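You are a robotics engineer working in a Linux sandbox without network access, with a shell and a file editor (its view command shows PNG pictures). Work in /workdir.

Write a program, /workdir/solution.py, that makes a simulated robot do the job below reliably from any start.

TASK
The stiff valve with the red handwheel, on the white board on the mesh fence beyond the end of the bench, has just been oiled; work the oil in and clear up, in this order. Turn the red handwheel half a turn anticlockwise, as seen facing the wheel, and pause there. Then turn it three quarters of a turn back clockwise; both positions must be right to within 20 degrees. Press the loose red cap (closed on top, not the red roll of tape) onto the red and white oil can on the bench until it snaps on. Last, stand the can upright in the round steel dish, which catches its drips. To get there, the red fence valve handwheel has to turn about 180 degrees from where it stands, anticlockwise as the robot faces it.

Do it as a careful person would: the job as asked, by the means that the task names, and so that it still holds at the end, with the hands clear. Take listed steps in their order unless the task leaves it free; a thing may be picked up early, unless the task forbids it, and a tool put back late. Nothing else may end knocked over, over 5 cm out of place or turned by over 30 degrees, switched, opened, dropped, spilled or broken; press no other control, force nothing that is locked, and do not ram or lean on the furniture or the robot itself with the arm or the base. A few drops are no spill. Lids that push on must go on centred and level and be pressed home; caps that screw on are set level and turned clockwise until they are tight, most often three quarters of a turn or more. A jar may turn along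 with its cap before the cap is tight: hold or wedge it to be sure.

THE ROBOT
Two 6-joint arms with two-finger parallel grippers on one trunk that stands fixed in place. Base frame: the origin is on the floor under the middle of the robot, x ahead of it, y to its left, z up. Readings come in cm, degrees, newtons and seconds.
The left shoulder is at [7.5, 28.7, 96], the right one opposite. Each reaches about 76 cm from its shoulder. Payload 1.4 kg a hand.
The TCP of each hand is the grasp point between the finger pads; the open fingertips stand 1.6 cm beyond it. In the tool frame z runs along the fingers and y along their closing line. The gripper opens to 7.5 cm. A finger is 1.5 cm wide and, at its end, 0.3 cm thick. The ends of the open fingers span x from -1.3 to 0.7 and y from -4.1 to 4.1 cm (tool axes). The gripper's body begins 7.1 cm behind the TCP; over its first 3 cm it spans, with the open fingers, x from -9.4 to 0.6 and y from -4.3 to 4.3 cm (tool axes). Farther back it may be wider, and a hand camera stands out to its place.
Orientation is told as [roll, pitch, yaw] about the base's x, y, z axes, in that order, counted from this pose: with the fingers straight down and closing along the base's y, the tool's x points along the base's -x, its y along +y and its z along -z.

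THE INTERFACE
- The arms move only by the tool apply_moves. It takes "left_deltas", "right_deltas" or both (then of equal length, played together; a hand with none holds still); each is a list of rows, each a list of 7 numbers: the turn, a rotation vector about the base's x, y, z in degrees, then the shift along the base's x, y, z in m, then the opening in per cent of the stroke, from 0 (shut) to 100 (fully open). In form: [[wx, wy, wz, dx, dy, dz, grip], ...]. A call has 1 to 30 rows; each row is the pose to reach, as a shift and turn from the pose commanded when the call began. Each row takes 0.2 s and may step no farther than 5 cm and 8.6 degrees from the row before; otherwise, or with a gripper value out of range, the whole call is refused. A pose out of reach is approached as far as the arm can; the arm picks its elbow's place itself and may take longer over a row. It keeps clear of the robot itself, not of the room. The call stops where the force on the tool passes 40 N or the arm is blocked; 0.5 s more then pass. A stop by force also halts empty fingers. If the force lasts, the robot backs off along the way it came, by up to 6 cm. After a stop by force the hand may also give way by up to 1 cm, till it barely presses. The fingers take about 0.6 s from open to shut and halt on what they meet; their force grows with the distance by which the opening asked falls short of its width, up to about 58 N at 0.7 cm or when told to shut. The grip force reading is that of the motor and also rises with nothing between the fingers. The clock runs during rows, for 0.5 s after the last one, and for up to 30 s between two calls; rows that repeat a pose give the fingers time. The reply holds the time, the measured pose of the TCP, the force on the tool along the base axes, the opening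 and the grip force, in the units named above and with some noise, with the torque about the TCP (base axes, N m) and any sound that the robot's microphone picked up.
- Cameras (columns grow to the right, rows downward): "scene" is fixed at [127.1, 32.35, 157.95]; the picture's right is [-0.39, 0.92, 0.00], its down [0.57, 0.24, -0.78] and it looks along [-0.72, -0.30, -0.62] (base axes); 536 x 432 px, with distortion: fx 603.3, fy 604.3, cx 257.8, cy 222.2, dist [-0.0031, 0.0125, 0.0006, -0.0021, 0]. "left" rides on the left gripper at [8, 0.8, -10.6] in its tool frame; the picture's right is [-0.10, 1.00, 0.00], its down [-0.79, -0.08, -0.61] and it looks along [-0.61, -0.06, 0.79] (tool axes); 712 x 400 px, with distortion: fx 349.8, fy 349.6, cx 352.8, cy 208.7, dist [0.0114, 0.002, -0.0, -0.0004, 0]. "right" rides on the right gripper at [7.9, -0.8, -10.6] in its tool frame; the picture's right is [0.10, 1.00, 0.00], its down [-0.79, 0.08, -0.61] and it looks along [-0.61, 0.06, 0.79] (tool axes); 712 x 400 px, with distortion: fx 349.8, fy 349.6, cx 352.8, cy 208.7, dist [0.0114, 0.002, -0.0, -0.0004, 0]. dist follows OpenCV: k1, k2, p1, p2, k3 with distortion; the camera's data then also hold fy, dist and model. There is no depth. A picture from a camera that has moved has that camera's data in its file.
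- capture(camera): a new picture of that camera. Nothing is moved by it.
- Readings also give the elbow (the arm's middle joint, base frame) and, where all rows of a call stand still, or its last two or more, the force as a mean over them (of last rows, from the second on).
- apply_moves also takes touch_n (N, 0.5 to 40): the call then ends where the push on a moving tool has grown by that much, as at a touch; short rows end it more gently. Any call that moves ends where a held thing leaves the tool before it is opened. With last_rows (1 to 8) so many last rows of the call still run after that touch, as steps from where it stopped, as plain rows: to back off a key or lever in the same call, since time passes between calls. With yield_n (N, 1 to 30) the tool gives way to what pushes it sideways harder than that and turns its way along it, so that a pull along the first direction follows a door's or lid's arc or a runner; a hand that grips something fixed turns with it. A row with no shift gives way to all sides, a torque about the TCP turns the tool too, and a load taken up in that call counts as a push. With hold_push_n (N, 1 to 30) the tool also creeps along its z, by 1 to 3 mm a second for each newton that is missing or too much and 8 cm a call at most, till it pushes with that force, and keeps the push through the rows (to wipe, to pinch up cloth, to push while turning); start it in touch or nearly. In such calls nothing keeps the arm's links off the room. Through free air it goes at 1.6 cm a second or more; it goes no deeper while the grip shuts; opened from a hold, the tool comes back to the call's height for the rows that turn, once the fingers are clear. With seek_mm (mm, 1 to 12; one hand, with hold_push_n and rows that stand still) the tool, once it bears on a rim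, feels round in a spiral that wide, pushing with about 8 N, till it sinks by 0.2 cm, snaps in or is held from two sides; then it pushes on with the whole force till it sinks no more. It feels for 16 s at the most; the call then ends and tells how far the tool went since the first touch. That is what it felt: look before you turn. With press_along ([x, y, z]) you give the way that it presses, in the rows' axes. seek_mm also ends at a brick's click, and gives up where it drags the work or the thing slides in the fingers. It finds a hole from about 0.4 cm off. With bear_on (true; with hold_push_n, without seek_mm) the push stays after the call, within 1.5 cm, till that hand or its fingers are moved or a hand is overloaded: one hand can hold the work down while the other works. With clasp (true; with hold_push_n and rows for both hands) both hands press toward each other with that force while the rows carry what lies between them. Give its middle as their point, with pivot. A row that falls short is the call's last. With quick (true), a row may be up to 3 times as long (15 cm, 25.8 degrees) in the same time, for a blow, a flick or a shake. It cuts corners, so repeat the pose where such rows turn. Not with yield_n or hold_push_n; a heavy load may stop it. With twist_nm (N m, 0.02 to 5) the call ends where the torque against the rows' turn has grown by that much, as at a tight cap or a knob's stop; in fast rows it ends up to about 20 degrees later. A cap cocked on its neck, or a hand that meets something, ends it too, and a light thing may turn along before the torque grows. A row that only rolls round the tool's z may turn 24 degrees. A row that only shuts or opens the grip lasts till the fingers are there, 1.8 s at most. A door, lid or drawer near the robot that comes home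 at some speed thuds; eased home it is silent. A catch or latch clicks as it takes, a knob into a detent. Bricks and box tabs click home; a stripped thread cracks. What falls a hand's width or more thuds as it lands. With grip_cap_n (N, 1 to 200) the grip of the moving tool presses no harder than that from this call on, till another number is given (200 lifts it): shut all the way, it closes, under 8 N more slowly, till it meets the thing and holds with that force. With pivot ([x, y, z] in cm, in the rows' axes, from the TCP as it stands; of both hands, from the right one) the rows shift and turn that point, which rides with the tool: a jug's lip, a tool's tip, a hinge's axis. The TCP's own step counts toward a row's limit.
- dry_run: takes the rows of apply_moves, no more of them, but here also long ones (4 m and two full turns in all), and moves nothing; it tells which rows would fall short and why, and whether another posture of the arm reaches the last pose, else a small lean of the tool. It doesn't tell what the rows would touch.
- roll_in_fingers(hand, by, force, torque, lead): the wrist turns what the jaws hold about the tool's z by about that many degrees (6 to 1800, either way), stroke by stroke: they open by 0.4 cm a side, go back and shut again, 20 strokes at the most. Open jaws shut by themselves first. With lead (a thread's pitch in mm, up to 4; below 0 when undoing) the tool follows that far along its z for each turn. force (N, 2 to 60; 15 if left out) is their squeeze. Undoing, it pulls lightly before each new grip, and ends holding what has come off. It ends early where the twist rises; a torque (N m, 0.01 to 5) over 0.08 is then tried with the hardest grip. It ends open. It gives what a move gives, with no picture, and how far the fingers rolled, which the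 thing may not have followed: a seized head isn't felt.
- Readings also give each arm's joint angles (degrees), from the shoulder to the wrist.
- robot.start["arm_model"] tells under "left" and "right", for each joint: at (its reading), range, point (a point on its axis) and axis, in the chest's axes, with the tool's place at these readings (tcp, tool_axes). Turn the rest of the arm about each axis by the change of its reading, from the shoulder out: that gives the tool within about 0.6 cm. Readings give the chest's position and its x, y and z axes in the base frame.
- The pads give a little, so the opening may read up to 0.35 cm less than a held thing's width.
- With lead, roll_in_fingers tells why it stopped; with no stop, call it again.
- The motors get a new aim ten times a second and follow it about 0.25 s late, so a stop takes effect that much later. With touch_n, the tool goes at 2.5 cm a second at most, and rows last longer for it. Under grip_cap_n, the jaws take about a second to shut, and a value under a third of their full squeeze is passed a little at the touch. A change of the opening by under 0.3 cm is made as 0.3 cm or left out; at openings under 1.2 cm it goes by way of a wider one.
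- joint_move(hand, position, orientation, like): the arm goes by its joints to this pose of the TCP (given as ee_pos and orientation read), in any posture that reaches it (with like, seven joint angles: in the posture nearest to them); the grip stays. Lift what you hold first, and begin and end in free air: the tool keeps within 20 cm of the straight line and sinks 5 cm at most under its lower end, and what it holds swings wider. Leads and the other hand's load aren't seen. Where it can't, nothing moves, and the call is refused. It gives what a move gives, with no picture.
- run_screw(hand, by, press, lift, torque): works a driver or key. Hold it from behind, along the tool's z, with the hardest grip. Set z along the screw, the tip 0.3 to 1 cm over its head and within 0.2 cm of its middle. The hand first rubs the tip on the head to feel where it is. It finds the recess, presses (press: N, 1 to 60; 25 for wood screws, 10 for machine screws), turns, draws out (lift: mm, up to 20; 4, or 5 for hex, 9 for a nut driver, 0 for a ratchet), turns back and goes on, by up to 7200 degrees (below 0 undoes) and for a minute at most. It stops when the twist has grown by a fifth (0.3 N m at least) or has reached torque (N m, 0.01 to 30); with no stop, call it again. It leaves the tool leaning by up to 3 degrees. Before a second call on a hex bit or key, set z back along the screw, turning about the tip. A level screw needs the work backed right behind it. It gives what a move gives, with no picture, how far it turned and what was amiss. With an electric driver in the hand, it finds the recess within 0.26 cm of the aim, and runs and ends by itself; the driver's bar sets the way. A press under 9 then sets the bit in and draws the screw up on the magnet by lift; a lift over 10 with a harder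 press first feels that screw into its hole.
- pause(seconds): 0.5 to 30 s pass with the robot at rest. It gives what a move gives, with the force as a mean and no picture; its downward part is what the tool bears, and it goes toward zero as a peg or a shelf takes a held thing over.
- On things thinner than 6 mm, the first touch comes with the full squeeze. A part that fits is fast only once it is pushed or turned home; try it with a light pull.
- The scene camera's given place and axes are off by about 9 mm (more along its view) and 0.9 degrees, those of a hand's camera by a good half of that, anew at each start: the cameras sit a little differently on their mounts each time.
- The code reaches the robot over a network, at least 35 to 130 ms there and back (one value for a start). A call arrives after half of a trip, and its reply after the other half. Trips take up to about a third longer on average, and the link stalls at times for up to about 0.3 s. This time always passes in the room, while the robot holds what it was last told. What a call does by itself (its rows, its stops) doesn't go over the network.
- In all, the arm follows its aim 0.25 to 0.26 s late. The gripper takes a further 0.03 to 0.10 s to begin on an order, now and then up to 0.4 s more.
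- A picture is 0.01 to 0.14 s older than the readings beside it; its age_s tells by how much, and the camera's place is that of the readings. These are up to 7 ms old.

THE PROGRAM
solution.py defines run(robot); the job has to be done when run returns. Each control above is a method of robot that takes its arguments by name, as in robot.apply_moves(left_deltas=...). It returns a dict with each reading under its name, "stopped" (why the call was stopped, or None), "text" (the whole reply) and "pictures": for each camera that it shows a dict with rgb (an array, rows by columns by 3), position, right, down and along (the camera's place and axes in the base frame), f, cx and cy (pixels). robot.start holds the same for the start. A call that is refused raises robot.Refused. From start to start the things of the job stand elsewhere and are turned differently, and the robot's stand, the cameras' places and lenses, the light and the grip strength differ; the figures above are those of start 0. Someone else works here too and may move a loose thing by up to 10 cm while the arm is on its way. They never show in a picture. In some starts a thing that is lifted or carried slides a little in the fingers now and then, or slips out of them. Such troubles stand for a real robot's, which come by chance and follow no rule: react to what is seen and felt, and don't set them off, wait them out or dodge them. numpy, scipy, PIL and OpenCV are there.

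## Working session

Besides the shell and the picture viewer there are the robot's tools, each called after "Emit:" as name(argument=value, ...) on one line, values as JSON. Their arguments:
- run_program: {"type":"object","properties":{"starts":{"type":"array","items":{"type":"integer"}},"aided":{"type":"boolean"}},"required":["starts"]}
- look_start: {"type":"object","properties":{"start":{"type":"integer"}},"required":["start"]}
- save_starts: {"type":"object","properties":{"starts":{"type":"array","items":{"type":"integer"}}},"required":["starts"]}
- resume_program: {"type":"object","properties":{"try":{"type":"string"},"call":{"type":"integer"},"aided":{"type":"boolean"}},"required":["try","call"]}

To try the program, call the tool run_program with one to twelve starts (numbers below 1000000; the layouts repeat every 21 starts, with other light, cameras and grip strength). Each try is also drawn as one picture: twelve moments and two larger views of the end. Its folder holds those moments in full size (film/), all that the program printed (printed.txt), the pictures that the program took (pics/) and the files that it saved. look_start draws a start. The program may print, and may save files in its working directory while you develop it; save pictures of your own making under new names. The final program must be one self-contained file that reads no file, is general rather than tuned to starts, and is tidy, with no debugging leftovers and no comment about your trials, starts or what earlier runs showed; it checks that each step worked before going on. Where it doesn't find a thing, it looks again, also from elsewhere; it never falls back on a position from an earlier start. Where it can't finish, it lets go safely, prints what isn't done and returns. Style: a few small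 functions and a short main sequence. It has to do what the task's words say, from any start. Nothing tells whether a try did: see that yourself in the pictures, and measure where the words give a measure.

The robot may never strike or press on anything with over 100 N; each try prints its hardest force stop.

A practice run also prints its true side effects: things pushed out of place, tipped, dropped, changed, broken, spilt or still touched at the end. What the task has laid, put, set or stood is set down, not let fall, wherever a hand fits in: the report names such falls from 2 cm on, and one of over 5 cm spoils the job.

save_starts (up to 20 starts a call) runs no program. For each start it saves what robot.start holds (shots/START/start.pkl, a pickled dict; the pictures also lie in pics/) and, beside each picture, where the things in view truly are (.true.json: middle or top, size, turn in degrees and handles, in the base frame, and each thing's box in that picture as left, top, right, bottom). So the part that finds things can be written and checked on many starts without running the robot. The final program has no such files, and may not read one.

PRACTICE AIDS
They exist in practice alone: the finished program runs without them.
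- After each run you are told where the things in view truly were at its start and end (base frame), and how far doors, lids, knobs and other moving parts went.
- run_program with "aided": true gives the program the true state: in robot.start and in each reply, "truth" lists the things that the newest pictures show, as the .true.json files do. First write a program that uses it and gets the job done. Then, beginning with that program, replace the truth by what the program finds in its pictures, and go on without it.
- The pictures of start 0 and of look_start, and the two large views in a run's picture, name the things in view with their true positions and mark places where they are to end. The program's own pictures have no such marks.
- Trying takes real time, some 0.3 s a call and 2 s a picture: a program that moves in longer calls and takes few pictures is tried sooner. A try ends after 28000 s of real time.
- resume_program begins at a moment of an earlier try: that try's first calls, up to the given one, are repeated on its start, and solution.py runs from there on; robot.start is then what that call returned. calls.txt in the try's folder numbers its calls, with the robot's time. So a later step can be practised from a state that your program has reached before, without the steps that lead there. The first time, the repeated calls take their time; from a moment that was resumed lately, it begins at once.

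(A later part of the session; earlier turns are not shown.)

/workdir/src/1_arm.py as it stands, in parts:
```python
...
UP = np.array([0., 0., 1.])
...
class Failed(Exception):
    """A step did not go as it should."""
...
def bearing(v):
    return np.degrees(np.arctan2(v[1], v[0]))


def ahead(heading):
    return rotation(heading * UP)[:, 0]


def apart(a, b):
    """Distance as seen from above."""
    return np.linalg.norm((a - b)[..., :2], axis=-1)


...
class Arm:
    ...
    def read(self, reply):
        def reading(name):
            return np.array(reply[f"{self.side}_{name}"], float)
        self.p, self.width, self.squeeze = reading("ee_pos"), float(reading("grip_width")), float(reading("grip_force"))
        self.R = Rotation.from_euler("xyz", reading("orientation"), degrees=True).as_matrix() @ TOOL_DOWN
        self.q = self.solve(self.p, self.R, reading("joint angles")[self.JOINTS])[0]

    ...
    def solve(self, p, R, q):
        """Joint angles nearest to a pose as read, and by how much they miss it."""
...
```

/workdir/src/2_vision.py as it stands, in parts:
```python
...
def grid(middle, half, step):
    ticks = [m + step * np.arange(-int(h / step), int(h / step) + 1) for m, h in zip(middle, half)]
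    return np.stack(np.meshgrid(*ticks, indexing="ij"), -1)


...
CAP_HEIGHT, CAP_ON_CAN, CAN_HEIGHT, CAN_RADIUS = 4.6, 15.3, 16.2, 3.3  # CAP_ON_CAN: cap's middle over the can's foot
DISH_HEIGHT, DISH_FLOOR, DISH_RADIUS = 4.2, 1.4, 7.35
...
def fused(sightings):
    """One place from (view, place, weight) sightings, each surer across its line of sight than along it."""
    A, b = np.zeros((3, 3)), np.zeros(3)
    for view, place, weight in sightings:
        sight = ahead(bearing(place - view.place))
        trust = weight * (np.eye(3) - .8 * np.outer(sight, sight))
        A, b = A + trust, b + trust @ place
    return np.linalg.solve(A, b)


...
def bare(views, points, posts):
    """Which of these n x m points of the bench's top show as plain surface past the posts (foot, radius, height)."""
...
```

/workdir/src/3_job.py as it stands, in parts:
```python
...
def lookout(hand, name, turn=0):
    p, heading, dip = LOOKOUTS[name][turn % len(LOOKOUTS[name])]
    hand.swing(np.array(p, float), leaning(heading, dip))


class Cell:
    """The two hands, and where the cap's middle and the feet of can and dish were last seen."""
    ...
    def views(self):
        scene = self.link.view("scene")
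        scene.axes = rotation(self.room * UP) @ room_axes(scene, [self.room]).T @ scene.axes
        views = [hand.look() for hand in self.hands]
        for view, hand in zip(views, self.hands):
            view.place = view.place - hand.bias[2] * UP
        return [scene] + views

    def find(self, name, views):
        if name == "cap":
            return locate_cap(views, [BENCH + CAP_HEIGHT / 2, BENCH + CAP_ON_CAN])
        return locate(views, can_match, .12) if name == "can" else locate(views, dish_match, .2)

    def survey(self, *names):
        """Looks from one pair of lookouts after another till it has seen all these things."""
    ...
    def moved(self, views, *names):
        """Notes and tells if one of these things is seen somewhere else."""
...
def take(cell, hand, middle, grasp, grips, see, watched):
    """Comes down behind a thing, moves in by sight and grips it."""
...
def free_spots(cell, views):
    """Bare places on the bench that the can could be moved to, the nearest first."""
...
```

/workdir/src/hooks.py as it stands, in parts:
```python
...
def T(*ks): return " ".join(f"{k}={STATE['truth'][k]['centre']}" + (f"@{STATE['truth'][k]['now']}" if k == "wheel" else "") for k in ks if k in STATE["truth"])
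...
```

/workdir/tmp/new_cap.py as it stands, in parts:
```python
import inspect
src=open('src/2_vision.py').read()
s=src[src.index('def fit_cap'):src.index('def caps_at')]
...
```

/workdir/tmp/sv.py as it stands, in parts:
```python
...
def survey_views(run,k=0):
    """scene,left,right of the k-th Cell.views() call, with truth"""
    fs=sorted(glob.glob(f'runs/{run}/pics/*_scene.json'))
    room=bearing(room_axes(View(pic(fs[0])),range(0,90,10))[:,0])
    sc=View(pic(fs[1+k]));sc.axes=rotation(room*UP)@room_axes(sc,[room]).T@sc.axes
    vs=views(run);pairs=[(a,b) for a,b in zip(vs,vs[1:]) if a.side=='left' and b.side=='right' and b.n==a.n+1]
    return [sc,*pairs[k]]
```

```bash
cd /workdir; cat src/3_job.py
```

```text
# ---------------------------------------------------------------- the workplace

LOOKOUTS = {  # TCP, heading and dip of poses from which a hand's camera sees the fence or the bench
    "fence": [([30, -26, 96], -35, 80), ([28, -30, 92], -50, 65), ([30, -22, 92], -20, 68)],
    "left": [([32, 26, 106], -12, 70), ([40, 36, 104], -30, 68), ([34, 16, 104], 8, 70)],
    "right": [([35, -10, 105], 50, 60), ([46, -18, 102], 58, 64), ([32, -8, 103], 35, 64)],
}


def lookout(hand, name, turn=0):
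    p, heading, dip = LOOKOUTS[name][turn % len(LOOKOUTS[name])]
    hand.swing(np.array(p, float), leaning(heading, dip))


class Cell:
    """The two hands, and where the cap's middle and the feet of can and dish were last seen."""

    def __init__(self, robot):
        self.link = Link(robot)
        self.room = bearing(room_axes(View(robot.start["pictures"]["scene"]), range(0, 90, 10))[:, 0])
        self.directions = [ahead(self.room + turn) for turn in (0, 90, 180, 270)]
        self.left, self.right = self.hands = [Hand(self.link, side, self.room) for side in ("left", "right")]
        self.cap = self.can = self.dish = None
        self.tolerance = 2.5  # a thing seen farther than this from its place has been moved
        self.edges = []  # of the bench: a point and the way out
        self.seat = None  # of the can in the fingers, as it was taken
        self.tried = []  # spots that the can was taken to
        self.marks = [180, 180 - 270]  # the wheel's angles still to be reached, anticlockwise from where it stood
        self.turned, self.lobes, self.stroke = 0., None, 0.
        self.in_dish = False

    def views(self):
        scene = self.link.view("scene")
        scene.axes = rotation(self.room * UP) @ room_axes(scene, [self.room]).T @ scene.axes
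        views = [hand.look() for hand in self.hands]
        for view, hand in zip(views, self.hands):
            view.place = view.place - hand.bias[2] * UP
        return [scene] + views

    def find(self, name, views):
        if name == "cap":
            return locate_cap(views, [BENCH + CAP_HEIGHT / 2, BENCH + CAP_ON_CAN])
        return locate(views, can_match, .12) if name == "can" else locate(views, dish_match, .2)

    def survey(self, *names):
        """Looks from one pair of lookouts after another till it has seen all these things."""
        views = []
        for turn in range(3):
            for hand in self.hands:
                lookout(hand, hand.side, turn)
            views += self.views()
            found = {name: self.find(name, views) for name in names}
            missing = [name for name in names if found[name] is None]
            if not missing:
                vars(self).update(found)
                return views
        raise Failed(f"the {missing[0]} is not to be seen")

    def moved(self, views, *names):
        """Notes and tells if one of these things is seen somewhere else."""
        for name in names:
            place = self.find(name, views)
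            if place is not None and apart(place, getattr(self, name)) > self.tolerance:
                setattr(self, name, place)
                self.tolerance += .5  # so that views which merely disagree can't stall the job
                return True
        return False

    def measure_bench(self, views):
        spot = np.r_[self.cap[:2], BENCH]
        edges = [(bench_edge(views, spot, way), way) for way in self.directions if way @ spot < -20]
        self.edges = [edge for edge in edges if edge[0] is not None] or self.edges


# ---------------------------------------------------------------- the valve

def wheel_pose(wheel, roll, back=0.):
    """The tool at the wheel, rolled clockwise about its axis; it comes from above, as the arm can't hold it level."""
    R = rotation(wheel.axis * (roll - 12)) @ leaning(bearing(wheel.axis), 43)
    return wheel.middle + R @ [.3, 0, .8 - back], R


def roll_about(hand, wheel, first, last):
    hand.through([wheel_pose(wheel, roll) for roll in np.linspace(first, last, 2 + int(abs(last - first) / 5))])


def see_wheel(hand, wheel):
    for _ in range(3):
        seen = find_wheel(hand.look(), [wheel.axis], hand.base)
        if seen and np.linalg.norm(seen.middle - wheel.middle) < 7:
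            return seen
        hand.slide(hand.pose()[0] - hand.R[:, 2])
    raise Failed("the handwheel is lost from sight")


def approach_wheel(cell):
    hand = cell.right
    for turn in range(3):
        lookout(hand, "fence", turn)
        wheel = find_wheel(hand.look(), cell.directions, hand.base)
        if wheel:
            break
    else:
        raise Failed("the handwheel is not to be seen")
    hand.swing(wheel_pose(wheel, 0, 10)[0] + 10 * UP, leaning(bearing(wheel.axis), 58))
    for back in (9, 4):
        hand.place(*wheel_pose(wheel, 0, back), within=.5)
        wheel = see_wheel(hand, wheel)
    hand.place(*wheel_pose(wheel, 0), within=.3)
    return wheel


def stroke_wheel(hand, wheel, stroke):
    """Grips the wheel, rolls it anticlockwise and lets go; gives the roll made with a sound grip."""
    roll_about(hand, wheel, 0, stroke / 2)
    hand.settle(.3)
    hand.grip(0)
    end = -stroke / 2 if 4.4 < hand.width < 5.6 else stroke / 2
    roll_about(hand, wheel, stroke / 2, end)
    hand.grip(100)
    roll_about(hand, wheel, end, 0)
    return stroke / 2 - end


def turn_wheel(cell, wheel, mark):
    """Turns the wheel to this angle in strokes of half a lobe's pitch, so that its lobes can be counted."""
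    for _ in range(24):
        wheel = see_wheel(cell.right, wheel)
        if cell.lobes is not None:
            likely = .7 * cell.stroke
            cell.turned += likely + (wheel.lobes - cell.lobes - likely + 30) % 60 - 30
        cell.lobes, cell.stroke, left = wheel.lobes, 0., mark - cell.turned
        if abs(left) < 5:
            return wheel
        cell.stroke = left / np.ceil(abs(left) / 31) + 3 * np.sign(left)
        cell.stroke = stroke_wheel(cell.right, wheel, cell.stroke)
    raise Failed("the handwheel doesn't follow the hand")


def work_valve(cell):
    hand, wheel = cell.right, approach_wheel(cell)
    try:
        while cell.marks:
            wheel = turn_wheel(cell, wheel, cell.marks[0])
            cell.link("pause", seconds=3)
            cell.marks.pop(0)
    finally:
        hand.grip(100)
        hand.slide(*wheel_pose(wheel, 0, 9))
        hand.slide(wheel_pose(wheel, 0, 10)[0] + 12 * UP, leaning(bearing(wheel.axis), 58))


# ---------------------------------------------------------------- grasping

def box(low, high):
    return np.stack(np.meshgrid(*[np.linspace(a, b, 2 + int((b - a) / 2)) for a, b in zip(low, high)]), -1).reshape(-1, 3)


HAND_SHAPE = np.vstack([box((-1.3, -4.3, -1), (.7, 4.3, 1.6)), box((-4, -5.3, -4), (.8, 5.3, -1)),
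                        box((-8, -6.3, -7), (.9, 6.3, -4)), box((-9.4, -4.3, -26), (.6, 4.3, -7)),
                        box((0, -2, -15), (6, 2, -12)),
                        [(x, y, z) for x, z in ((9.7, -9.3), (6.3, -11.9), (11.1, -11.2), (7.8, -13.8)) for y in (-3, 0, 3)]])
Grasp = namedtuple("Grasp", "heading dip offset")  # offset: from the thing's middle to the TCP
CAP_GRIPS = [(height, dip) for height in (.4, .9, 1.4) for dip in range(50, 7, -3)]
PRESS_GRIPS = [(.5, dip) for dip in range(60, 29, -3)]
CAPPED_GRIPS = [(-4, dip) for dip in (25, 21, 17)]  # heights count from where the cap's middle is or will be
UNCAPPED_GRIPS = [(-4, dip) for dip in range(47, 28, -3)]


def clearance(cell, points, posts):
    """The gap between these points and the bench or the posts (foot, radius, height)."""
    gaps = points[:, 2] - BENCH
    for spot, outward in cell.edges:
        gaps = np.maximum(gaps, (points - spot) @ outward - .7)
    for foot, radius, height in posts:
        gaps = np.minimum(gaps, np.maximum(apart(points, foot) - radius - 1.3, points[:, 2] - foot[2] - height - .5))
    return gaps.min()


def plan_grasp(cell, hand, middle, grips, posts=(), spare=.8, headings=None):
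    """The best of these grips that is clear of the bench and the posts and in reach with some to spare, or None."""
    options, straight = [], bearing(middle - hand.base)
    for heading in headings or straight + np.arange(-30, 41, 10):
        way = ahead(heading)
        for height, dip in grips:
            R, offset = leaning(heading, dip), height * UP - .3 * way
            points = middle + offset + HAND_SHAPE @ R.T
            gap = clearance(cell, np.vstack([points, points - 4 * way + .5 * UP]), posts)
            if gap > .5:
                options.append((min(gap, 2) + dip / 8 - abs(heading - straight) / 25 - height, Grasp(heading, dip, offset)))
    for _, grasp in sorted(options, key=lambda option: -option[0]):
        p, way = middle + hand.bias + grasp.offset, ahead(grasp.heading)
        stations = p + spare * ahead(straight), p + spare * ahead(straight) + 2 * UP, p - 4 * way, hand.above(p - 4 * way)
        if all(hand.joints(station, leaning(grasp.heading, grasp.dip)) is not None for station in stations):
            return grasp
    return None


def see_cap(hand, middle, way, R):
    """The cap's middle, as the hand finds it from close behind."""
    hand.place(middle - 5.8 * way + 3 * UP, R, within=.3)
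    cap = cap_near(hand.look(), middle)
    if cap is None or apart(cap.middle, middle) > 3.5 or abs(cap.middle - middle)[2] > 4:
        raise Failed("the cap is not where it was")
    return cap.middle


def see_can(hand, middle, way, R):
    """Where the cap's middle belongs on the uncapped can, as the hand finds it from behind and above."""
    hand.place(middle - 8 * way + 4 * UP, R, within=.3)
    foot = can_near(hand.look(), middle - CAP_ON_CAN * UP, 2.5)
    if foot is None:
        raise Failed("the can is not where it was")
    return foot + CAP_ON_CAN * UP


def take(cell, hand, middle, grasp, grips, see, watched):
    """Comes down behind a thing, moves in by sight and grips it."""
    if grasp is None:
        raise Failed(f"the {hand.side} hand can't get there")
    way, R = ahead(grasp.heading), leaning(grasp.heading, grasp.dip)
    hand.swing(hand.above(middle + hand.bias - 5 * way), R)
    if cell.moved(cell.views(), *watched):
        raise Failed("things have been moved")
    hand.low_down = True
    hand.bias = see(hand, middle + hand.bias, way, R) - middle
    grips = [grip for grip in grips if grip[1] <= grasp.dip]
    grasp = plan_grasp(cell, hand, middle, grips, spare=.3, headings=[grasp.heading])
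    if grasp is None:
        raise Failed(f"the {hand.side} hand can't get there")
    p, R = middle + hand.bias + grasp.offset, leaning(grasp.heading, grasp.dip)
    hand.place(p - 4 * way + .5 * UP, R, within=.2)
    hand.place(p, R, speed=1)
    hand.grip(0, force=45)
    if not hand.holds():
        raise Failed("the grip missed")
    hand.origin = hand.p, R


def bear_down(hand, force, done=lambda: False):
    """Lowers the hand step by step till what it holds bears on something with this force."""
    p, R = hand.pose()
    for _ in range(70):
        if hand.push >= force or done():
            return
        height = hand.p[2]
        goal = hand.solve(np.r_[p[:2], height], R @ hand.slack.T, hand.goal)[0]
        hand.trim = hand.trim + .3 * (goal - hand.q)
        hand.follow([goal], speed=1)
        hand.push += np.interp(height - hand.p[2], [.1, .5, 1], [max(.7, hand.push / 5), 0, -.5])
        if apart(hand.p, p) > 1.5 or not hand.holds():
            break
    raise Failed("nothing firm is felt underneath")


def set_down(hand, highest=np.inf):
    """Stands the load on what is under it, unless that lies higher than this over where it was taken from."""
    bear_down(hand, 2.5)
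    if hand.p[2] - hand.origin[0][2] > highest:
        raise Failed("something is in the way underneath")
    withdraw(hand)


def withdraw(hand):
    """Opens the hand, draws it back and raises it over everything on the bench."""
    if hand.push:
        hand.push, hand.trim = 0., np.zeros(6)
        hand.follow([hand.q])
    hand.grip(100)
    p, R = hand.pose()
    p = p - 6 * R[:, 2]
    hand.slide(p, speed=1.5)
    hand.slide(np.maximum(p, hand.above(p)))
    hand.low_down, hand.origin = False, None


# ---------------------------------------------------------------- the can

STRIDE, LOW_CARRY = 4., 3.  # a can that slips down from so low and is dragged so far stays upright


def can_seat(cell):
    """How the can sits in the left hand, as numbers that change by 1 or more when it slides."""
    hand = cell.left
    rim = rim_over_tcp(hand.look(), hand.p) if cell.link.snapped else 0
    return np.array([hand.width / .18, hand.squeeze / 15, rim / .55])


def take_can(cell, grips, see):
    hand, middle = cell.left, cell.can + CAP_ON_CAN * UP
    grasp = plan_grasp(cell, hand, middle, grips, [(cell.dish, DISH_RADIUS, DISH_HEIGHT)])
    take(cell, hand, middle, grasp, grips, see, ["can"])
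    hand.push, cell.seat = -2.5, can_seat(cell)  # the push bears the can's weight


def carry_can(cell, foot):
    """Moves the left hand's can, upright, till its foot is here. If it slides, it is to go down where it is."""
    hand, (p, R) = cell.left, cell.left.origin
    turn = bearing(foot - hand.base) - bearing(cell.can - hand.base)
    hand.place(p + foot - cell.can, rotation(turn * UP) @ R, within=.5)
    if np.abs(can_seat(cell) - cell.seat).max() > 1:
        hand.origin = hand.pose()
        raise Failed("the can has slid in the fingers")


def shift_can(cell, spot):
    take_can(cell, UNCAPPED_GRIPS, see_can)
    for foot in np.linspace(cell.can, spot, 2 + int(apart(spot, cell.can) / STRIDE)):
        carry_can(cell, foot + LOW_CARRY * UP)
    carry_can(cell, spot + .8 * UP)
    cell.tried.append(spot)
    set_down(cell.left, highest=.9)


def carry_to_dish(cell):
    """Carries the gripped can low up to the dish, over its rim in one go, and down to just over its floor."""
    foot = cell.can
    for _ in range(14):
        way_left = apart(foot, cell.dish)
        far = way_left > 13.5
        carry_can(cell, foot + (LOW_CARRY if far else DISH_HEIGHT + 1.5) * UP)
        if not cell.moved(cell.views(), "dish"):
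            if way_left < 1:
                return carry_can(cell, foot + (DISH_FLOOR + 1) * UP)
            foot = foot + (min(way_left - 13, STRIDE) if far else way_left) * unit(cell.dish - foot)
    raise Failed("the dish doesn't stay in one place")


def free_spots(cell, views):
    """Bare places on the bench that the can could be moved to, the nearest first."""
    spots = grid(cell.can, [21, 21, 0], 1.5).reshape(-1, 3)
    discs = spots[:, None] + [r * ahead(a) for r in (1.5, 3, 4, 5) for a in range(0, 360, 15)]
    posts = [(cell.can, CAN_RADIUS, CAN_HEIGHT), (cell.dish, DISH_RADIUS, DISH_HEIGHT),
             (cell.cap - CAP_HEIGHT / 2 * UP, CAN_RADIUS, CAP_HEIGHT)]
    known = np.any([apart(discs, foot) < radius + 2 for foot, radius, _ in posts]
                   + [(spot - discs) @ outward < 2 for spot, outward in cell.edges], 0)
    free = (bare(views, discs, posts) | known).mean(1) > .985
    free &= (apart(spots, cell.dish) > 13) & (apart(spots, cell.cap) > 10) & (apart(spots, cell.left.base) < 66)
    for spot in [cell.can] + cell.tried:
        free &= apart(spots, spot) > 3
    for spot, outward in cell.edges:
        free &= (spot - spots) @ outward > 5.5
    for t in np.arange(.2, 1, .2):
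        between = cell.can + t * (spots - cell.can)
        free &= (apart(between, cell.dish) > 12) & (apart(between, cell.cap) > min(8, apart(cell.can, cell.cap)))
    return sorted(spots[free], key=lambda spot: apart(spot, cell.can))


# ---------------------------------------------------------------- the cap

def seating_dips(hand, can, spare):
    """The dips at which the hand reaches over the can with this much to spare."""
    way = bearing(can - hand.base)
    spots = [can + hand.bias + spare * ahead(way) + height * UP for height in (15.5, 21)]
    return {dip for dip in range(8, 51, 3) if all(hand.joints(spot, leaning(way, dip)) is not None for spot in spots)}


def plan_capping(cell, views):
    """A hand, its grasp of the cap, and the spot that the can must first be moved to, if any.

    Steep grips press best, and a stretched arm is least sure of its place."""
    spots = [None] + free_spots(cell, views)[:180:3]
    wishes = [(32, 2), (32, .8), (26, .8), (8, .8), (8, -.2), (8, -1.2)]  # flattest dip, reach to spare at the cap
    for spare_at_can, (flattest, spare), hand in product((2.4, .5), wishes, cell.hands):
        grips = [grip for grip in CAP_GRIPS if grip[1] >= flattest]
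        for spot in spots if plan_grasp(cell, hand, cell.cap, grips, spare=spare) else []:
            can, radius = (cell.can, CAN_RADIUS) if spot is None else (spot, CAN_RADIUS + 1.8)
            dips = seating_dips(hand, can, spare_at_can)
            posts = [(can, radius, CAN_HEIGHT), (cell.dish, DISH_RADIUS, DISH_HEIGHT)]
            grasp = plan_grasp(cell, hand, cell.cap, [grip for grip in grips if grip[1] in dips], posts, spare)
            if grasp:
                return hand, grasp, spot
    raise Failed("no hand can get at the cap")


def cap_in_hand(hand, view, held, tilts):
    """The gripped cap in the tool's axes, starting from how it was held before."""
    if not hand.holds():
        raise Failed("the cap has slipped out")
    cap = cap_near(view, hand.p + view.tool @ held.middle, view.tool @ held.axes, tilts)
    if cap is None or cap.match < .7:
        return held
    return Cap(view.tool.T @ (cap.middle - hand.p), view.tool.T @ cap.axes, cap.match)


def cap_pose(hand, held, middle):
    """The tool pose that holds the cap level with its middle here."""
    R = hand.pose()[1]
    R = rotation(np.degrees(np.cross(R @ held.axes[:, 2], UP))) @ R
    R = rotation((bearing(middle - hand.base) - bearing(R[:, 2])) * UP) @ R
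    return middle - R @ held.middle, R


def sighting_pose(hand, view, held, can):
    """The tool pose from which the can's top shows in the strip of the picture that the gripped cap leaves free."""
    corners = view.pixels(hand.p + (held.middle + CAP_SHAPE @ held.axes.T) @ view.tool.T)
    sight = unit(view.rays([corners[:, 0].mean(), .55 * corners[:, 1].min()]))
    R = cap_pose(hand, held, can)[1]
    return can + 13.2 * UP - R @ ((view.place + 25 * sight - hand.p) @ view.tool * [1, 0, 1]), R


def lift_cap(cell, hand):
    """Raises the gripped cap over everything; gives its pose in the tool's axes and a view of it."""
    (p, R), tool = hand.pose(), hand.R @ hand.slack
    held = Cap((cell.cap + hand.bias - hand.p) @ tool * [1, 0, 1], tool.T, 0)
    hand.slide(p + 2 * UP)
    hand.slide(hand.above(p - 4 * ahead(bearing(R[:, 2]))))
    view = hand.look()
    return cap_in_hand(hand, view, held, tilts=True), view


def sight_can(cell, hand, held, view):
    """Carries the cap to just behind the can; gives the cap's pose in the tool's axes and the can's foot."""
    for rise in (0, 1.5, -1.5, 0):
        p, R = sighting_pose(hand, view, held, cell.can + hand.bias)
        if apart(hand.p, p) > 2:
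            hand.slide(hand.above(p), R)
        if cell.moved(cell.views(), "can"):
            hand.slide(hand.above(p))
            continue
        hand.place(p + rise * UP, R, within=.6)
        view = hand.look()
        held, can = cap_in_hand(hand, view, held, tilts=True), can_near(view, cell.can + hand.bias, 2.5)
        if can is not None:
            return held, can
    raise Failed("the can is not where it was")


def seat_cap(hand, held, can):
    """Brings the gripped cap over the can's foot and lowers it on, centred and level."""
    p, R = cap_pose(hand, held, can + 20.5 * UP)
    if hand.p[2] < p[2]:
        hand.slide(np.r_[hand.pose()[0][:2], p[2]], R)
    hand.place(p, R, within=.5)
    hand.place(*cap_pose(hand, held, can + 17.8 * UP), within=.25, speed=1.2)
    view = hand.look()
    held, seen = cap_in_hand(hand, view, held, tilts=False), can_near(view, can, .5)
    can = can if seen is None else seen
    hand.place(*cap_pose(hand, held, can + 17 * UP))
    bear_down(hand, 4)
    if abs(hand.p[2] - cap_pose(hand, held, can + CAP_ON_CAN * UP)[0][2]) > 1.2:
        raise Failed("the cap doesn't sit on the can")


def press(hand):
    """Pushes harder and harder, till the cap is heard to snap on or the wrist can do no more."""
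    hand.origin = None
    with suppress(Failed):
        bear_down(hand, 25, done=lambda: hand.link.snapped)
    withdraw(hand)


# ---------------------------------------------------------------- the job

def cap_can(cell):
    """Makes room for the hand, or else puts the cap on, or else presses it home."""
    views, hand = cell.survey("cap", "can", "dish"), cell.left
    if cell.cap[2] > BENCH + 10:
        take(cell, hand, cell.cap, plan_grasp(cell, hand, cell.cap, PRESS_GRIPS), PRESS_GRIPS, see_cap, ["can"])
    else:
        cell.measure_bench(views)
        hand, grasp, spot = plan_capping(cell, views)
        if spot is not None:
            return shift_can(cell, spot)
        take(cell, hand, cell.cap, grasp, CAP_GRIPS, see_cap, ["cap", "can"])
        try:
            seat_cap(hand, *sight_can(cell, hand, *lift_cap(cell, hand)))
        except Failed:
            if not cell.link.snapped:
                raise
    press(hand)


def stand_in_dish(cell):
    """Sees that the capped can stands in the dish, or else stands it there."""
    cell.survey("cap")
    if cell.cap[2] < BENCH + 10:
        cell.link.snapped = False
        raise Failed("the cap has come off")
    cell.can = cell.cap - CAP_ON_CAN * UP
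    cell.in_dish = apart(cell.can, cell.dish) < 4.5
    if not cell.in_dish:
        cell.survey("dish")
        take_can(cell, CAPPED_GRIPS, see_cap)
        carry_to_dish(cell)
        set_down(cell.left, highest=DISH_HEIGHT - .8)


def put_back(hand):
    """Stands what the hand carries where it was taken from."""
    p, R = hand.origin
    way, height = ahead(bearing(R[:, 2])), min(hand.p[2] + 5, hand.above(p)[2])
    if apart(hand.p, p) > 2:
        hand.push, hand.trim = min(hand.push, 0), np.zeros(6)
        hand.slide(np.r_[hand.pose()[0][:2], height])
        hand.slide(np.r_[(p - 4 * way)[:2], height], R)
        hand.place(p - way + 4 * UP, within=.4)
    set_down(hand)


def let_go(hand):
    """Frees the hand in the gentlest way that works and takes it away from the things on the bench."""
    for way_out in (put_back, set_down, withdraw):
        if hand.low_down and (way_out is withdraw or hand.holds() and hand.origin):
            with suppress(Failed):
                way_out(hand)


def open_steps(cell):
    steps = [("turning the handwheel", work_valve, not cell.marks),
             ("capping the can", cap_can, cell.link.snapped),
             ("standing the can in the dish", stand_in_dish, cell.in_dish)]
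    return {name: step for name, step, done in steps if not done}


def run(robot):
    cell = Cell(robot)
    for _ in range(16):
        for step in list(open_steps(cell).values())[:1]:
            try:
                step(cell)
            except (Failed, ValueError, cv2.error) as why:
                print(f"Starting over: {why}.")
                for hand in cell.hands:
                    let_go(hand)
    print("Not done: " + ", ".join(open_steps(cell)) if open_steps(cell) else "All done.")
```

```bash
cd /workdir; cat src/hooks.py src/novalve.py lg.sh; cat tmp/views.py tmp/sv.py tmp/t41.py tmp/t43.py tmp/t44.py; ls runs | tail -30
```

```text
# ---- practice hooks
import pickle, functools, traceback
np.set_printoptions(precision=2, suppress=True, linewidth=220)
LOG = open("log.txt", "w"); MOV = open("moves.txt", "w"); STATE = dict(truth={}, n=0, t=0, views=[])
def log(*a): print("%6.1f" % STATE["t"], *a, file=LOG, flush=True)
def note(reply):
    STATE["t"] = reply.get("time_s", STATE["t"])
    for l in reply.get("text", "").split("\n"):
        if l.startswith(("heard", "stopped")): log("   !!", l[:90])
    for t in reply.get("truth") or []:
        k = {"lid": "cap", "penetrating oil can": "can", "steel parts dish": "dish", "red fence valve handwheel": "wheel"}.get(t["name"])
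        if k: STATE["truth"][k] = t
def T(*ks): return " ".join(f"{k}={STATE['truth'][k]['centre']}" + (f"@{STATE['truth'][k]['now']}" if k == "wheel" else "") for k in ks if k in STATE["truth"])
class Spy:
    def __init__(s, robot): s.r = robot; s.start = robot.start; s.Refused = robot.Refused; note(robot.start)
    def __getattr__(s, k):
        def call(**a):
            r = getattr(s.r, k)(**a); note(r); STATE["n"] += 1
            if k == "apply_moves":
                sd = "left" if "left_deltas" in a else "right"; h = STATE.get(sd)
                print(STATE["n"], STATE["t"], sd[0], len(a[sd + "_deltas"]), r[sd + "_ee_pos"], "e%.0f" % r[sd + "_joint angles"][3], "w", r[sd + "_grip_width"], "g", r[sd + "_grip_force"], "F", np.round(r[sd + "_contact_force"]), "push %.1f" % (h.push if h else 0), T("cap", "can"), *[l for l in r["text"].split("\n") if l.startswith(("heard", "stopped"))], file=MOV, flush=True)
            return r
        return call
def short(x):
    if isinstance(x, Grasp): return f"Grasp(h{x.heading:.0f} dip{x.dip} z{x.offset[2]})"
    if isinstance(x, Arm): return x.side
    if isinstance(x, Cap): return f"Cap({x.middle} tilt{x.axes[:2,2]*57.3} m{x.match:.2f})"
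    if isinstance(x, Wheel): return f"Wheel({x.middle} {x.lobes%60:.1f} m{x.match:.2f})"
    if isinstance(x, tuple): return "(" + ", ".join(map(short, x)) + ")"
    if isinstance(x, list): return f"[{len(x)}]"
    if isinstance(x, np.ndarray) and x.size > 9: return "."
    if isinstance(x, float): return "%.2f" % x
    return str(x)[:60] if isinstance(x, (np.ndarray, str, bool, int, type(None), np.bool_)) else "."
def trace(owner, name, *truths):
    f = owner[name] if isinstance(owner, dict) else getattr(owner, name)
    @functools.wraps(f)
    def g(*a, **k):
        try: r = f(*a, **k)
        except Exception as e:
            log(f"#{STATE['n']}", name, "RAISED", repr(e)[:150]); raise
        h = next((x for x in a if isinstance(x, Arm)), None)
        log(f"#{STATE['n']}", name, *[x for x in a if isinstance(x, str)], "->", short(r), f"| {h.side[0]} p{h.p} w{h.width} push{h.push:.0f}" if h else "", "|", T(*truths)); return r
    owner.__setitem__(name, g) if isinstance(owner, dict) else setattr(owner, name, g)
G = globals()
for n, ts in dict(see_wheel=["wheel"], turn_wheel=["wheel"], cap_near=["cap"], can_near=["can"], plan_capping=[], take_can=['can'], can_seat=['can'], set_down=['can','dish'], take=["cap", "can"], bear_down=["cap", "can"], carry_can=["can", "dish"],
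                  press=["cap", "can"], withdraw=["cap", "can"], seat_cap=["cap", "can"], bench_edge=[], **G.get("EXTRA", {})).items():
    if n in G: trace(G, n, *ts)
trace(Cell, "find", "cap", "can", "dish"); trace(Arm, "grip", "cap", "can")
_look = Hand.look
def look(s):
    STATE[s.side] = s
    v = _look(s); STATE["views"].append(dict(n=STATE["n"], side=s.side, rgb=v.rgb.astype(np.uint8), K=v.K, place=v.place, axes=v.axes, hidden=np.packbits(v.hidden), tool=v.tool, p=s.p, width=s.width, truth=dict(STATE["truth"])))
    return v
Hand.look = look
_cap_near, _can_near = cap_near, can_near
def cap_near(view, *a, **k):
    STATE["views"][-1].setdefault("cap_near", []).append((a, k)); return _cap_near(view, *a, **k)
def can_near(view, *a, **k):
    STATE["views"][-1].setdefault("can_near", []).append((a, k)); return _can_near(view, *a, **k)
_run = run
def run(robot):
    try: _run(Spy(robot))
    except Exception: traceback.print_exc(limit=-4)
    pickle.dump(STATE["views"], open("views.pkl", "wb"))

def work_valve(cell):
    lookout(cell.right, "fence"); cell.right.look(); cell.marks = []
#!/bin/sh
# usage: lg.sh run_folder [extra grep -v pattern]
awk '/plan_capping/{on=1} on||/RAISED|!!/' /workdir/runs/$1/log.txt | grep -v "find \|bench_edge\| take ->\| seat_cap ->\|set_down ->\|see_wheel\|press ->\|take_can ->\|${2:-zzzz}" | sed 's/tilt\[0. 0.\] //; s/  */ /g; s/-> None //' | cut -c1-170
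exec(open('tmp/load.py').read())
def views(run):
    out=[]
    for d in pickle.load(open(f'runs/{run}/views.pkl','rb')):
        K=d['K'];v=View(dict(f=K[0,0],fy=K[1,1],cx=K[0,2],cy=K[1,2],rgb=d['rgb'],position=d['place'],right=d['axes'][:,0],down=d['axes'][:,1],along=d['axes'][:,2]))
        v.hidden=np.unpackbits(d['hidden'])[:v.grey.size].reshape(v.grey.shape)>0;vars(v).update({k:d[k] for k in('n','side','tool','p','width','truth')});v.cap_near=d.get('cap_near',[]);v.can_near=d.get('can_near',[]);out.append(v)
    return out
def show(vs,n=3,sc=.8,marks=None):
    ims=[]
    for i,v in enumerate(vs):
        im=(255*(v.rgb[...,::-1]/255)**.7).astype(np.uint8).copy()
        for q in getattr(v,'marks',[]): cv2.circle(im,tuple((q*16).round().astype(int)),20,(0,255,0),-1,cv2.LINE_AA,4)
        im=cv2.resize(im,None,fx=sc,fy=sc,interpolation=cv2.INTER_AREA);cv2.putText(im,f'#{v.n} {v.side}',(4,14),0,.5,(0,255,255),1);ims.append(im)
    while len(ims)%n: ims.append(ims[0]*0)
    cv2.imwrite('tmp/m.png',np.vstack([np.hstack(ims[i:i+n]) for i in range(0,len(ims),n)]))
exec(open('tmp/views.py').read());exec(open('src/3_job.py').read())
import json,glob
from PIL import Image
def pic(f):
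    d=json.load(open(f));d['rgb']=np.array(Image.open(f[:-5]+'.png').convert('RGB'));return d
def survey_views(run,k=0):
    """scene,left,right of the k-th Cell.views() call, with truth"""
    fs=sorted(glob.glob(f'runs/{run}/pics/*_scene.json'))
    room=bearing(room_axes(View(pic(fs[0])),range(0,90,10))[:,0])
    sc=View(pic(fs[1+k]));sc.axes=rotation(room*UP)@room_axes(sc,[room]).T@sc.axes
    vs=views(run);pairs=[(a,b) for a,b in zip(vs,vs[1:]) if a.side=='left' and b.side=='right' and b.n==a.n+1]
    return [sc,*pairs[k]]
exec(open('tmp/sv.py').read())
from multiprocessing import Pool
st=pickle.load(open('shots/0/start.pkl','rb'))
class Rb: start=st
def one(run):
    try: V=survey_views(run)
    except Exception as e: return f'{run} no views {e!r}'
    T=V[2].truth;w=np.array(T['wheel']['centre']) if 'wheel' in T else None
    c=Cell.__new__(Cell);c.left,c.right=c.hands=[Hand(Rb,s,45) for s in('left','right')];c.tried=[];c.edges=[]
    c.directions=[ahead(bearing(room_axes(V[0],range(0,90,10))[:,0])+t) for t in (0,90,180,270)]
    for n in('cap','can','dish'): setattr(c,n,c.find(n,V))
    if any(getattr(c,n) is None for n in('cap','can','dish')): return f'{run} unseen'
    c.measure_bench(V);cap=c.cap if w is None else w+[25.6,39.8,5.9]
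    def plate(s):
        d=(s-cap)[:2];n=(d[0]+d[1])/2**.5;u=(d[1]-d[0])/2**.5
        return np.hypot(max(7.8-n,0),max(2.1-u,u-10.6,0))-3.3
    fs=free_spots(c,V)
    try:
        h,g,spot=plan_capping(c,V);r=(h.side,'sw%.0f'%(g.heading-bearing(c.cap-h.base)),g.dip,float(g.offset[2]),None if spot is None else f'{(spot-c.can)[:2]} plate gap {plate(spot):.1f}')
    except Failed as e: r=(e,)
    return ' '.join(map(str,('L%02d'%(int(run.split('start')[1])%21),run,len(fs),'min gap %.1f'%min([plate(s) for s in fs]+[99]),*r)))
runs=[r.split('/')[1] for pat in sys.argv[1:] for r in sorted(glob.glob(f'runs/{pat}*/views.pkl'))]
with Pool(8) as P: print('\n'.join(sorted(P.map(one,runs))))
exec(open('tmp/sv.py').read())
from multiprocessing import Pool
def one(run):
    V=survey_views(run);T=V[2].truth;w=np.array(T['wheel']['centre'])
    t=dict(cap=w+[25.6,39.8,5.9],can=np.array(T['can']['centre']),dish=np.array(T['dish']['centre']))
    c=Cell.__new__(Cell);s=f'L{int(run.split("start")[1])%21:02d} '
    for n in t:
        s+=f'| {n} '
        for vs in [[v] for v in V]+[V]:
            p=c.find(n,vs);s+='    -     ' if p is None else '%4.1f,%4.1f '%tuple((p-t[n])[:2])
    return s
runs=[r.split('/')[1] for pat in sys.argv[1:] for r in sorted(glob.glob(f'runs/{pat}*/views.pkl'))]
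with Pool(2) as P: print('\n'.join(sorted(P.map(one,runs))))
exec(open('tmp/sv.py').read())
st=pickle.load(open('shots/0/start.pkl','rb'))
class Rb: start=st
H={s:Hand(Rb,s,45) for s in('left','right')}
g=grid([60,22,72],[22,32,0],2)[:,:,0]
n=(g[...,0]+g[...,1])/2**.5; region=(n>50)&(n<74)&(g[...,0]<77)&(g[...,1]<52)&(g[...,1]>-5)
def foot(side,p,hd,dip):
    h=H[side];v=View(st['pictures'][side]);R=leaning(hd,dip);p=np.array(p,float)
    v.axes=R@h.R.T@v.axes;v.place=p-v.axes@h.tcp_in_camera
    f=h.FINGER+[0,3.75,0]
    for part in (f,f*[1,-1,1],h.RAIL): v.hidden|=grown(v.covered(p+part@R.T),4)
    ok=np.all([sample(~v.hidden,v.pixels(g+z*UP))>.9 for z in (0,4)],0)
    q=h.joints(p,R);m=None if q is None else np.minimum(q-h.low,h.high-q).min()
    return ok,m,v.place
if __name__=='__main__':
  for side in H:
    for L in LOOKOUTS[side]:
        ok,m,pl=foot(side,*L);print(side,L,'%.2f'%ok[region].mean(),m,pl)
  res=[]
  for x,y,z,hd,dip in product((30,35,40),(8,16,26,38),(100,104,108,112),(-30,-15,0,15),(56,60,64,68)):
    if H['left'].joints(np.array([x,y,z],float),leaning(hd,dip)) is None: continue
    ok,m,pl=foot('left',[x,y,z],hd,dip)
    if m>4: res.append((ok[region].mean(),x,y,z,hd,dip,m,pl))
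  for y in (8,16,26,38):
    for r in sorted([r for r in res if r[2]==y],key=lambda r:-r[0])[:4]: print('%.2f'%r[0],r[1:6],'%.0f'%r[6],r[7])
025_start36
025_start38
026_start42
026_start43
026_start44
026_start45
026_start46
026_start47
026_start48
026_start49
026_start50
026_start51
026_start52
027_start53
027_start54
027_start55
027_start56
027_start57
027_start58
027_start59
027_start60
027_start61
027_start62
027_start69
028_start23
028_start40
028_start49
028_start57
028_start59
028_start62
```

```bash
cd /workdir; cp -r src src_028; python - <<'E'
import re
def sub(f,a,b):
    s=open(f).read(); assert s.count(a)==1,(f,a,s.count(a)); open(f,'w').write(s.replace(a,b))
V,J='src/2_vision.py','src/3_job.py'
sub(V,'''    """One place from (view, place, weight) sightings, each surer across its line of sight than along it."""''','''    """One place from (view, place, weight) sightings, each surer from near by, and across its line of sight."""''')
sub(V,'''trust = weight * (np.eye(3) - .8 * np.outer(sight, sight))''','''trust = weight * (np.eye(3) - .8 * np.outer(sight, sight)) / np.linalg.norm(place - view.place) ** 2''')
E
cat > tmp/t45.py <<'E'
exec(open('tmp/sv.py').read())
from multiprocessing import Pool
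def mk(power,along):
    def fused(sightings):
        A, b = np.zeros((3, 3)), np.zeros(3)
        for view, place, weight in sightings:
            sight = ahead(bearing(place - view.place))
            trust = weight * (np.eye(3) - along * np.outer(sight, sight)) / np.linalg.norm(place - view.place) ** power
            A, b = A + trust, b + trust @ place
        return np.linalg.solve(A, b)
    return fused
def one(run):
    global fused
    V=survey_views(run);T=V[2].truth;w=np.array(T['wheel']['centre'])
    t=dict(cap=w+[25.6,39.8,5.9],can=np.array(T['can']['centre']),dish=np.array(T['dish']['centre']))
    c=Cell.__new__(Cell);out={}
    for n in t:
        got=[]
        def fused(s): got.append(list(s)); return np.zeros(3)
        c.find(n,V)
        if got: out[n]=([(V.index(v),v.place,p,wt) for v,p,wt in got[0]],t[n])
    return out
runs=[r.split('/')[1] for pat in sys.argv[1:] for r in sorted(glob.glob(f'runs/{pat}*/views.pkl'))]
with Pool(2) as P: R=P.map(one,runs)
class Vw:
    def __init__(s,p): s.place=p
for n in ('cap','can','dish'):
    print(n,[np.mean([np.linalg.norm(p-pl) for r in R if n in r for i,pl,p,w in r[n][0] if i==k]).round() for k in range(3)])
    for power,along in product((0,1,2,3),(.8,.9,.96)):
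        e=np.array([(mk(power,along)([(Vw(pl),p,w) for i,pl,p,w in r[n][0]])-r[n][1])[:2] for r in R if n in r])
        print(' ',power,along,len(e),e.mean(0).round(2),e.std(0).round(2),np.linalg.norm(e,axis=1).max().round(2))
E
python tmp/t45.py 026 027
```

```text
cap [np.float64(94.0), np.float64(66.0), np.float64(61.0)]
  0 0.8 22 [-0.14  0.29] [0.62 0.71] 2.56
  0 0.9 22 [-0.22  0.25] [0.73 0.75] 2.56
  0 0.96 22 [-0.28  0.21] [0.94 0.83] 2.66
  1 0.8 22 [-0.11  0.32] [0.57 0.71] 2.56
  1 0.9 22 [-0.19  0.28] [0.68 0.75] 2.56
  1 0.96 22 [-0.26  0.24] [0.9  0.83] 2.62
  2 0.8 22 [-0.08  0.35] [0.52 0.71] 2.56
  2 0.9 22 [-0.16  0.31] [0.63 0.75] 2.56
  2 0.96 22 [-0.23  0.26] [0.85 0.83] 2.56
  3 0.8 22 [-0.05  0.37] [0.48 0.71] 2.56
  3 0.9 22 [-0.13  0.33] [0.58 0.75] 2.56
  3 0.96 22 [-0.21  0.29] [0.8  0.83] 2.56
can [np.float64(93.0), np.float64(59.0), np.float64(63.0)]
  0 0.8 22 [0.13 0.26] [0.33 0.5 ] 1.9
  0 0.9 22 [0.02 0.22] [0.36 0.5 ] 1.88
  0 0.96 22 [-0.08  0.17] [0.41 0.51] 1.87
  1 0.8 22 [0.14 0.27] [0.3  0.48] 1.86
  1 0.9 22 [0.03 0.22] [0.34 0.48] 1.81
  1 0.96 22 [-0.07  0.18] [0.39 0.49] 1.78
  2 0.8 22 [0.16 0.28] [0.28 0.48] 1.82
  2 0.9 22 [0.03 0.23] [0.32 0.47] 1.75
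  2 0.96 22 [-0.07  0.18] [0.38 0.48] 1.71
  3 0.8 22 [0.17 0.28] [0.27 0.48] 1.78
  3 0.9 22 [0.04 0.23] [0.32 0.47] 1.7
  3 0.96 22 [-0.06  0.18] [0.38 0.48] 1.67
dish [np.float64(91.0), np.float64(52.0), np.float64(69.0)]
  0 0.8 22 [0.06 0.  ] [0.35 0.48] 1.18
  0 0.9 22 [ 0.04 -0.  ] [0.39 0.47] 1.24
  0 0.96 22 [ 0.03 -0.01] [0.45 0.46] 1.31
  1 0.8 22 [0.09 0.01] [0.33 0.4 ] 1.0
  1 0.9 22 [ 0.06 -0.  ] [0.36 0.38] 1.02
  1 0.96 22 [ 0.03 -0.01] [0.43 0.37] 1.05
  2 0.8 22 [0.13 0.  ] [0.31 0.34] 0.92
  2 0.9 22 [ 0.08 -0.01] [0.34 0.32] 0.86
  2 0.96 22 [ 0.03 -0.03] [0.4  0.31] 0.83
  3 0.8 22 [0.17 0.  ] [0.3  0.32] 0.87
  3 0.9 22 [ 0.1  -0.02] [0.32 0.3 ] 0.81
  3 0.96 22 [ 0.03 -0.04] [0.38 0.3 ] 0.74
```

```bash
cd /workdir; python - <<'E'
def sub(f,a,b):
    s=open(f).read(); assert s.count(a)==1,(f,a,s.count(a)); open(f,'w').write(s.replace(a,b))
V,J='src/2_vision.py','src/3_job.py'
sub(J,'''    "left": [([32, 26, 106], -12, 70), ([40, 36, 104], -30, 68), ([34, 16, 104], 8, 70)],
    "right": [([35, -10, 105], 50, 60), ([46, -18, 102], 58, 64), ([32, -8, 103], 35, 64)],''','''    "left": [([30, 38, 104], 15, 68), ([30, 16, 104], 15, 64), ([38, 30, 104], -15, 68)],
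    "right": [([46, -18, 102], 58, 64), ([35, -10, 105], 50, 60), ([32, -8, 103], 35, 64)],''')
sub(J,'''        """Looks from one pair of lookouts after another till it has seen all these things."""
        views = []
        for turn in range(3):
            for hand in self.hands:
                lookout(hand, hand.side, turn)
            views += self.views()
            found = {name: self.find(name, views) for name in names}
            missing = [name for name in names if found[name] is None]
            if not missing:
                vars(self).update(found)
                return views
        raise Failed(f"the {missing[0]} is not to be seen")
''','''        """Finds these things from two pairs of lookouts, or else with a third."""
        views = []
        for turns in ((0, 1), (2,)):
            for turn in turns:
                for hand in self.hands:
                    lookout(hand, hand.side, turn)
                views += self.views()
            found = {name: self.find(name, views) for name in names}
            missing = [name for name in names if found[name] is None]
            if not missing:
                vars(self).update(found)
                return views
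        raise Failed(f"the {missing[0]} is not to be seen")
''')
sub(J,'''    take(cell, hand, middle, grasp, grips, see, ["can"])
    hand.push''','''    take(cell, hand, middle, grasp, grips, see, ["can"])
    misplaced = (hand.bias - np.clip(hand.bias, -1, 1)) * [1, 1, 0]  # more than the hand itself is ever off
    cell.can, hand.bias = cell.can + misplaced, hand.bias - misplaced
    hand.push''')
E
grep -n "def locate(" -A14 src/2_vision.py; cat tmp/load.py; python tmp/t44.py | head -8
```

```text
333:def locate(views, match, least):
334-    """The one spot on the bench that the views together support, or None."""
335-    feet = grid([56, 20, BENCH], [28, 42, 0], .5)[:, :, 0]
336-    maps = [np.maximum(match(view, feet.reshape(-1, 3)), 0).reshape(feet.shape[:2]) for view in views]
337-    support = sum(cv2.dilate(m, np.ones((7, 7))) for m in maps)
338-    best = (support + .3 * cv2.blur(sum(maps), (5, 5))).argmax()
339-    off = apart(feet, feet.reshape(-1, 3)[best])
340-    if support.max() < max(least, 1.5 * support[off > 7].max()):
341-        return None
342-    near = off < 3
343-    return fused((view, feet[near][m[near].argmax()], m[near].max()) for view, m in zip(views, maps))
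344-
345-
346-def locate_cap(views, heights):
347-    """The middle of the upright cap, at one of these heights, or None."""
for f in ('1_arm','2_vision'): exec(open(f'src/{f}.py').read())
import pickle,time,glob,sys
np.set_printoptions(precision=2,suppress=True,linewidth=200)
def tr(x,n): return [np.array(t['centre']) for t in x if n in t['name']][0]
def data():
  for f in sorted(glob.glob('runs/014_*/data.pkl')):
    d=pickle.load(open(f,'rb'))
    class Rb: start=d['start']
    T=d['start']['truth'];w=tr(T,'handwheel');cap=w+[25.6,39.8,5.9];can=tr(T,'oil can');dish=tr(T,'dish')
    room=bearing(room_axes(View(d['start']['pictures']['scene']),range(0,90,10))[:,0])
    H={s:Hand(Rb,s,room) for s in('left','right')};V=[]
    for x in d['shots']:
        v=View(x['pic'])
        if x['cam']!='scene':
            h=H[x['cam']];h.p,h.R=x['p'],x['R'];h.levelled(v)
        else: v.axes=rotation(room*UP)@room_axes(v,[room]).T@v.axes
        V.append(v)
    yield f[9:-9],V,w,cap,can,dish,room,H
left ([30, 38, 104], 15, 68) 0.91 19.398238958398068 [ 18.91  35.71 110.8 ]
left ([30, 16, 104], 15, 64) 0.94 15.796927464583177 [ 18.48  13.59 109.99]
left ([38, 30, 104], -15, 68) 0.67 20.220373556165228 [ 27.25  33.56 110.8 ]
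right ([46, -18, 102], 58, 64) 0.75 18.229875687833953 [ 40.33 -28.47 108.18]
right ([35, -10, 105], 50, 60) 0.93 27.51560710982828 [ 27.67 -19.88 110.33]
right ([32, -8, 103], 35, 64) 0.85 28.181262216625022 [ 22.69 -15.42 109.18]
0.94 (30, 8, 104, 15, 64) 11 [ 18.48   5.59 109.99]
0.92 (30, 8, 100, 15, 56) 24 [ 17.78   5.41 104.3 ]
```

```bash
cd /workdir; python --version; python - <<'E'
def sub(f,a,b):
    s=open(f).read(); assert s.count(a)==1,(f,a,s.count(a)); open(f,'w').write(s.replace(a,b))
V,J='src/2_vision.py','src/3_job.py'
sub(J,'([38, 30, 104], -15, 68)','([35, 26, 104], 5, 68)')
s=open(J).read()
a=s.index('    def survey(self');b=s.index('    def moved(self')
s=s[:a]+'''    def survey(self, *needed):
        """Looks for the things from two pairs of lookouts, and from a third if a needed one isn't seen."""
        views = []
        for turns in ((0, 1), (2,)):
            for turn in turns:
                for hand in self.hands:
                    lookout(hand, hand.side, turn)
                views += self.views()
            found = {name: self.find(name, views) for name in ("cap", "can", "dish")}
            vars(self).update({name: place for name, place in found.items() if place is not None})
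            missing = [name for name in needed if found[name] is None]
            if not missing:
                return views
        raise Failed(f"the {missing[0]} is not to be seen")

'''+s[b:]
a=s.index('def free_spots(');b=s.index('# ---------------------------------------------------------------- the cap')
s=s[:a]+'''def free_spots(cell, views):
    """Bare places on the bench, with a bare way there, that the can could be moved to; the nearest first."""
    spots = grid(cell.can, [21, 21, 0], 1.5).reshape(-1, 3)
    discs = spots[:, None] + [r * ahead(a) for r in (1.5, 3, 4, 5) for a in range(0, 360, 15)]
    ways = np.linspace(cell.can, spots, 16, axis=1)[:, 3:]
    points = np.hstack([discs, ways])
    posts = [(cell.can, CAN_RADIUS, CAN_HEIGHT), (cell.dish, DISH_RADIUS, DISH_HEIGHT),
             (cell.cap - CAP_HEIGHT / 2 * UP, CAN_RADIUS, CAP_HEIGHT)]
    known = np.any([apart(points, foot) < radius + 2 for foot, radius, _ in posts]
                   + [(spot - points) @ outward < 2 for spot, outward in cell.edges], 0)
    free = (~bare(views, points, posts) & ~known).sum(1) < 2
    free &= (apart(spots, cell.dish) > 13) & (apart(spots, cell.cap) > 10) & (apart(spots, cell.left.base) < 66)
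    free &= (apart(ways, cell.dish).min(1) > 12) & (apart(ways, cell.cap).min(1) > min(8, apart(cell.can, cell.cap)))
    for spot in [cell.can] + cell.tried:
        free &= apart(spots, spot) > 3
    for spot, outward in cell.edges:
        free &= (spot - spots) @ outward > 5.5
    return sorted(spots[free], key=lambda spot: apart(spot, cell.can))


'''+s[b:]
open(J,'w').write(s)
sub(J,'''    if not cell.in_dish:
        cell.survey("dish")
''','''    if not cell.in_dish:
''')
sub(J,'''    spots = [None] + free_spots(cell, views)[:180:3]
    wishes = [(32, 2), (32, .8), (26, .8), (8, .8), (8, -.2), (8, -1.2)]  # flattest dip, reach to spare at the cap
    for spare_at_can, (flattest, spare), hand in product((2.4, .5), wishes, cell.hands):
''','''    anywhere = [None] + free_spots(cell, views)[:180:3]
    choices = [[None], anywhere] if cell.tried else [anywhere]  # once moved, the can stays if it may
    wishes = [(32, 2), (32, .8), (26, .8), (8, .8), (8, -.2), (8, -1.2)]  # flattest dip, reach to spare at the cap
    for spare_at_can, spots, (flattest, spare), hand in product((2.4, .5), choices, wishes, cell.hands):
''')
E
time python tmp/t41.py 026 027
```

```text
Python 3.13.15
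L00 026_start42 36 min gap 4.1 right sw0 32 0.4 None
L01 026_start43 101 min gap 3.0 left sw0 44 0.4 None
L02 026_start44 3 min gap 2.5 right sw0 35 0.4 None
L03 026_start45 59 min gap 2.5 left sw0 35 0.9 [-1.5  6. ] plate gap 6.2
L04 026_start46 58 min gap 2.9 left sw10 35 0.9 [-3.  10.5] plate gap 3.7
L05 026_start47 34 min gap 4.8 left sw0 44 0.4 None
L06 026_start48 10 min gap 4.2 left sw10 50 0.4 [ 4.5 16.5] plate gap 4.2
L06 027_start69 12 min gap 3.9 left sw10 50 0.4 [ 4.5 16.5] plate gap 3.9
L07 026_start49 29 min gap 2.1 left sw20 41 0.4 None
L08 026_start50 2 min gap 4.7 left sw10 44 0.4 None
L09 026_start51 38 min gap 3.1 left sw10 38 0.4 None
L10 026_start52 93 min gap 3.0 left sw20 47 0.4 None
L11 027_start53 60 min gap 2.1 left sw20 35 0.9 [-3.   7.5] plate gap 3.6
L12 027_start54 98 min gap 2.6 left sw30 35 0.9 None
L13 027_start55 70 min gap 2.1 left sw0 44 0.4 None
L14 027_start56 16 min gap 1.7 left sw0 47 0.4 [ 3.  16.5] plate gap 4.5
L15 027_start57 105 min gap 1.9 left sw0 35 0.9 None
L16 027_start58 45 min gap 2.3 left sw10 35 0.9 [0. 6.] plate gap 8.2
L17 027_start59 45 min gap 1.6 right sw0 8 0.4 None
L18 027_start60 47 min gap 2.8 right sw0 14 0.4 None
L19 027_start61 64 min gap 2.3 left sw20 47 0.4 None
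L20 027_start62 21 min gap 1.9 left sw20 35 0.9 [-9.  6.] plate gap 9.1
real	1m17.743s
user	2m11.905s
sys	0m13.741s
```

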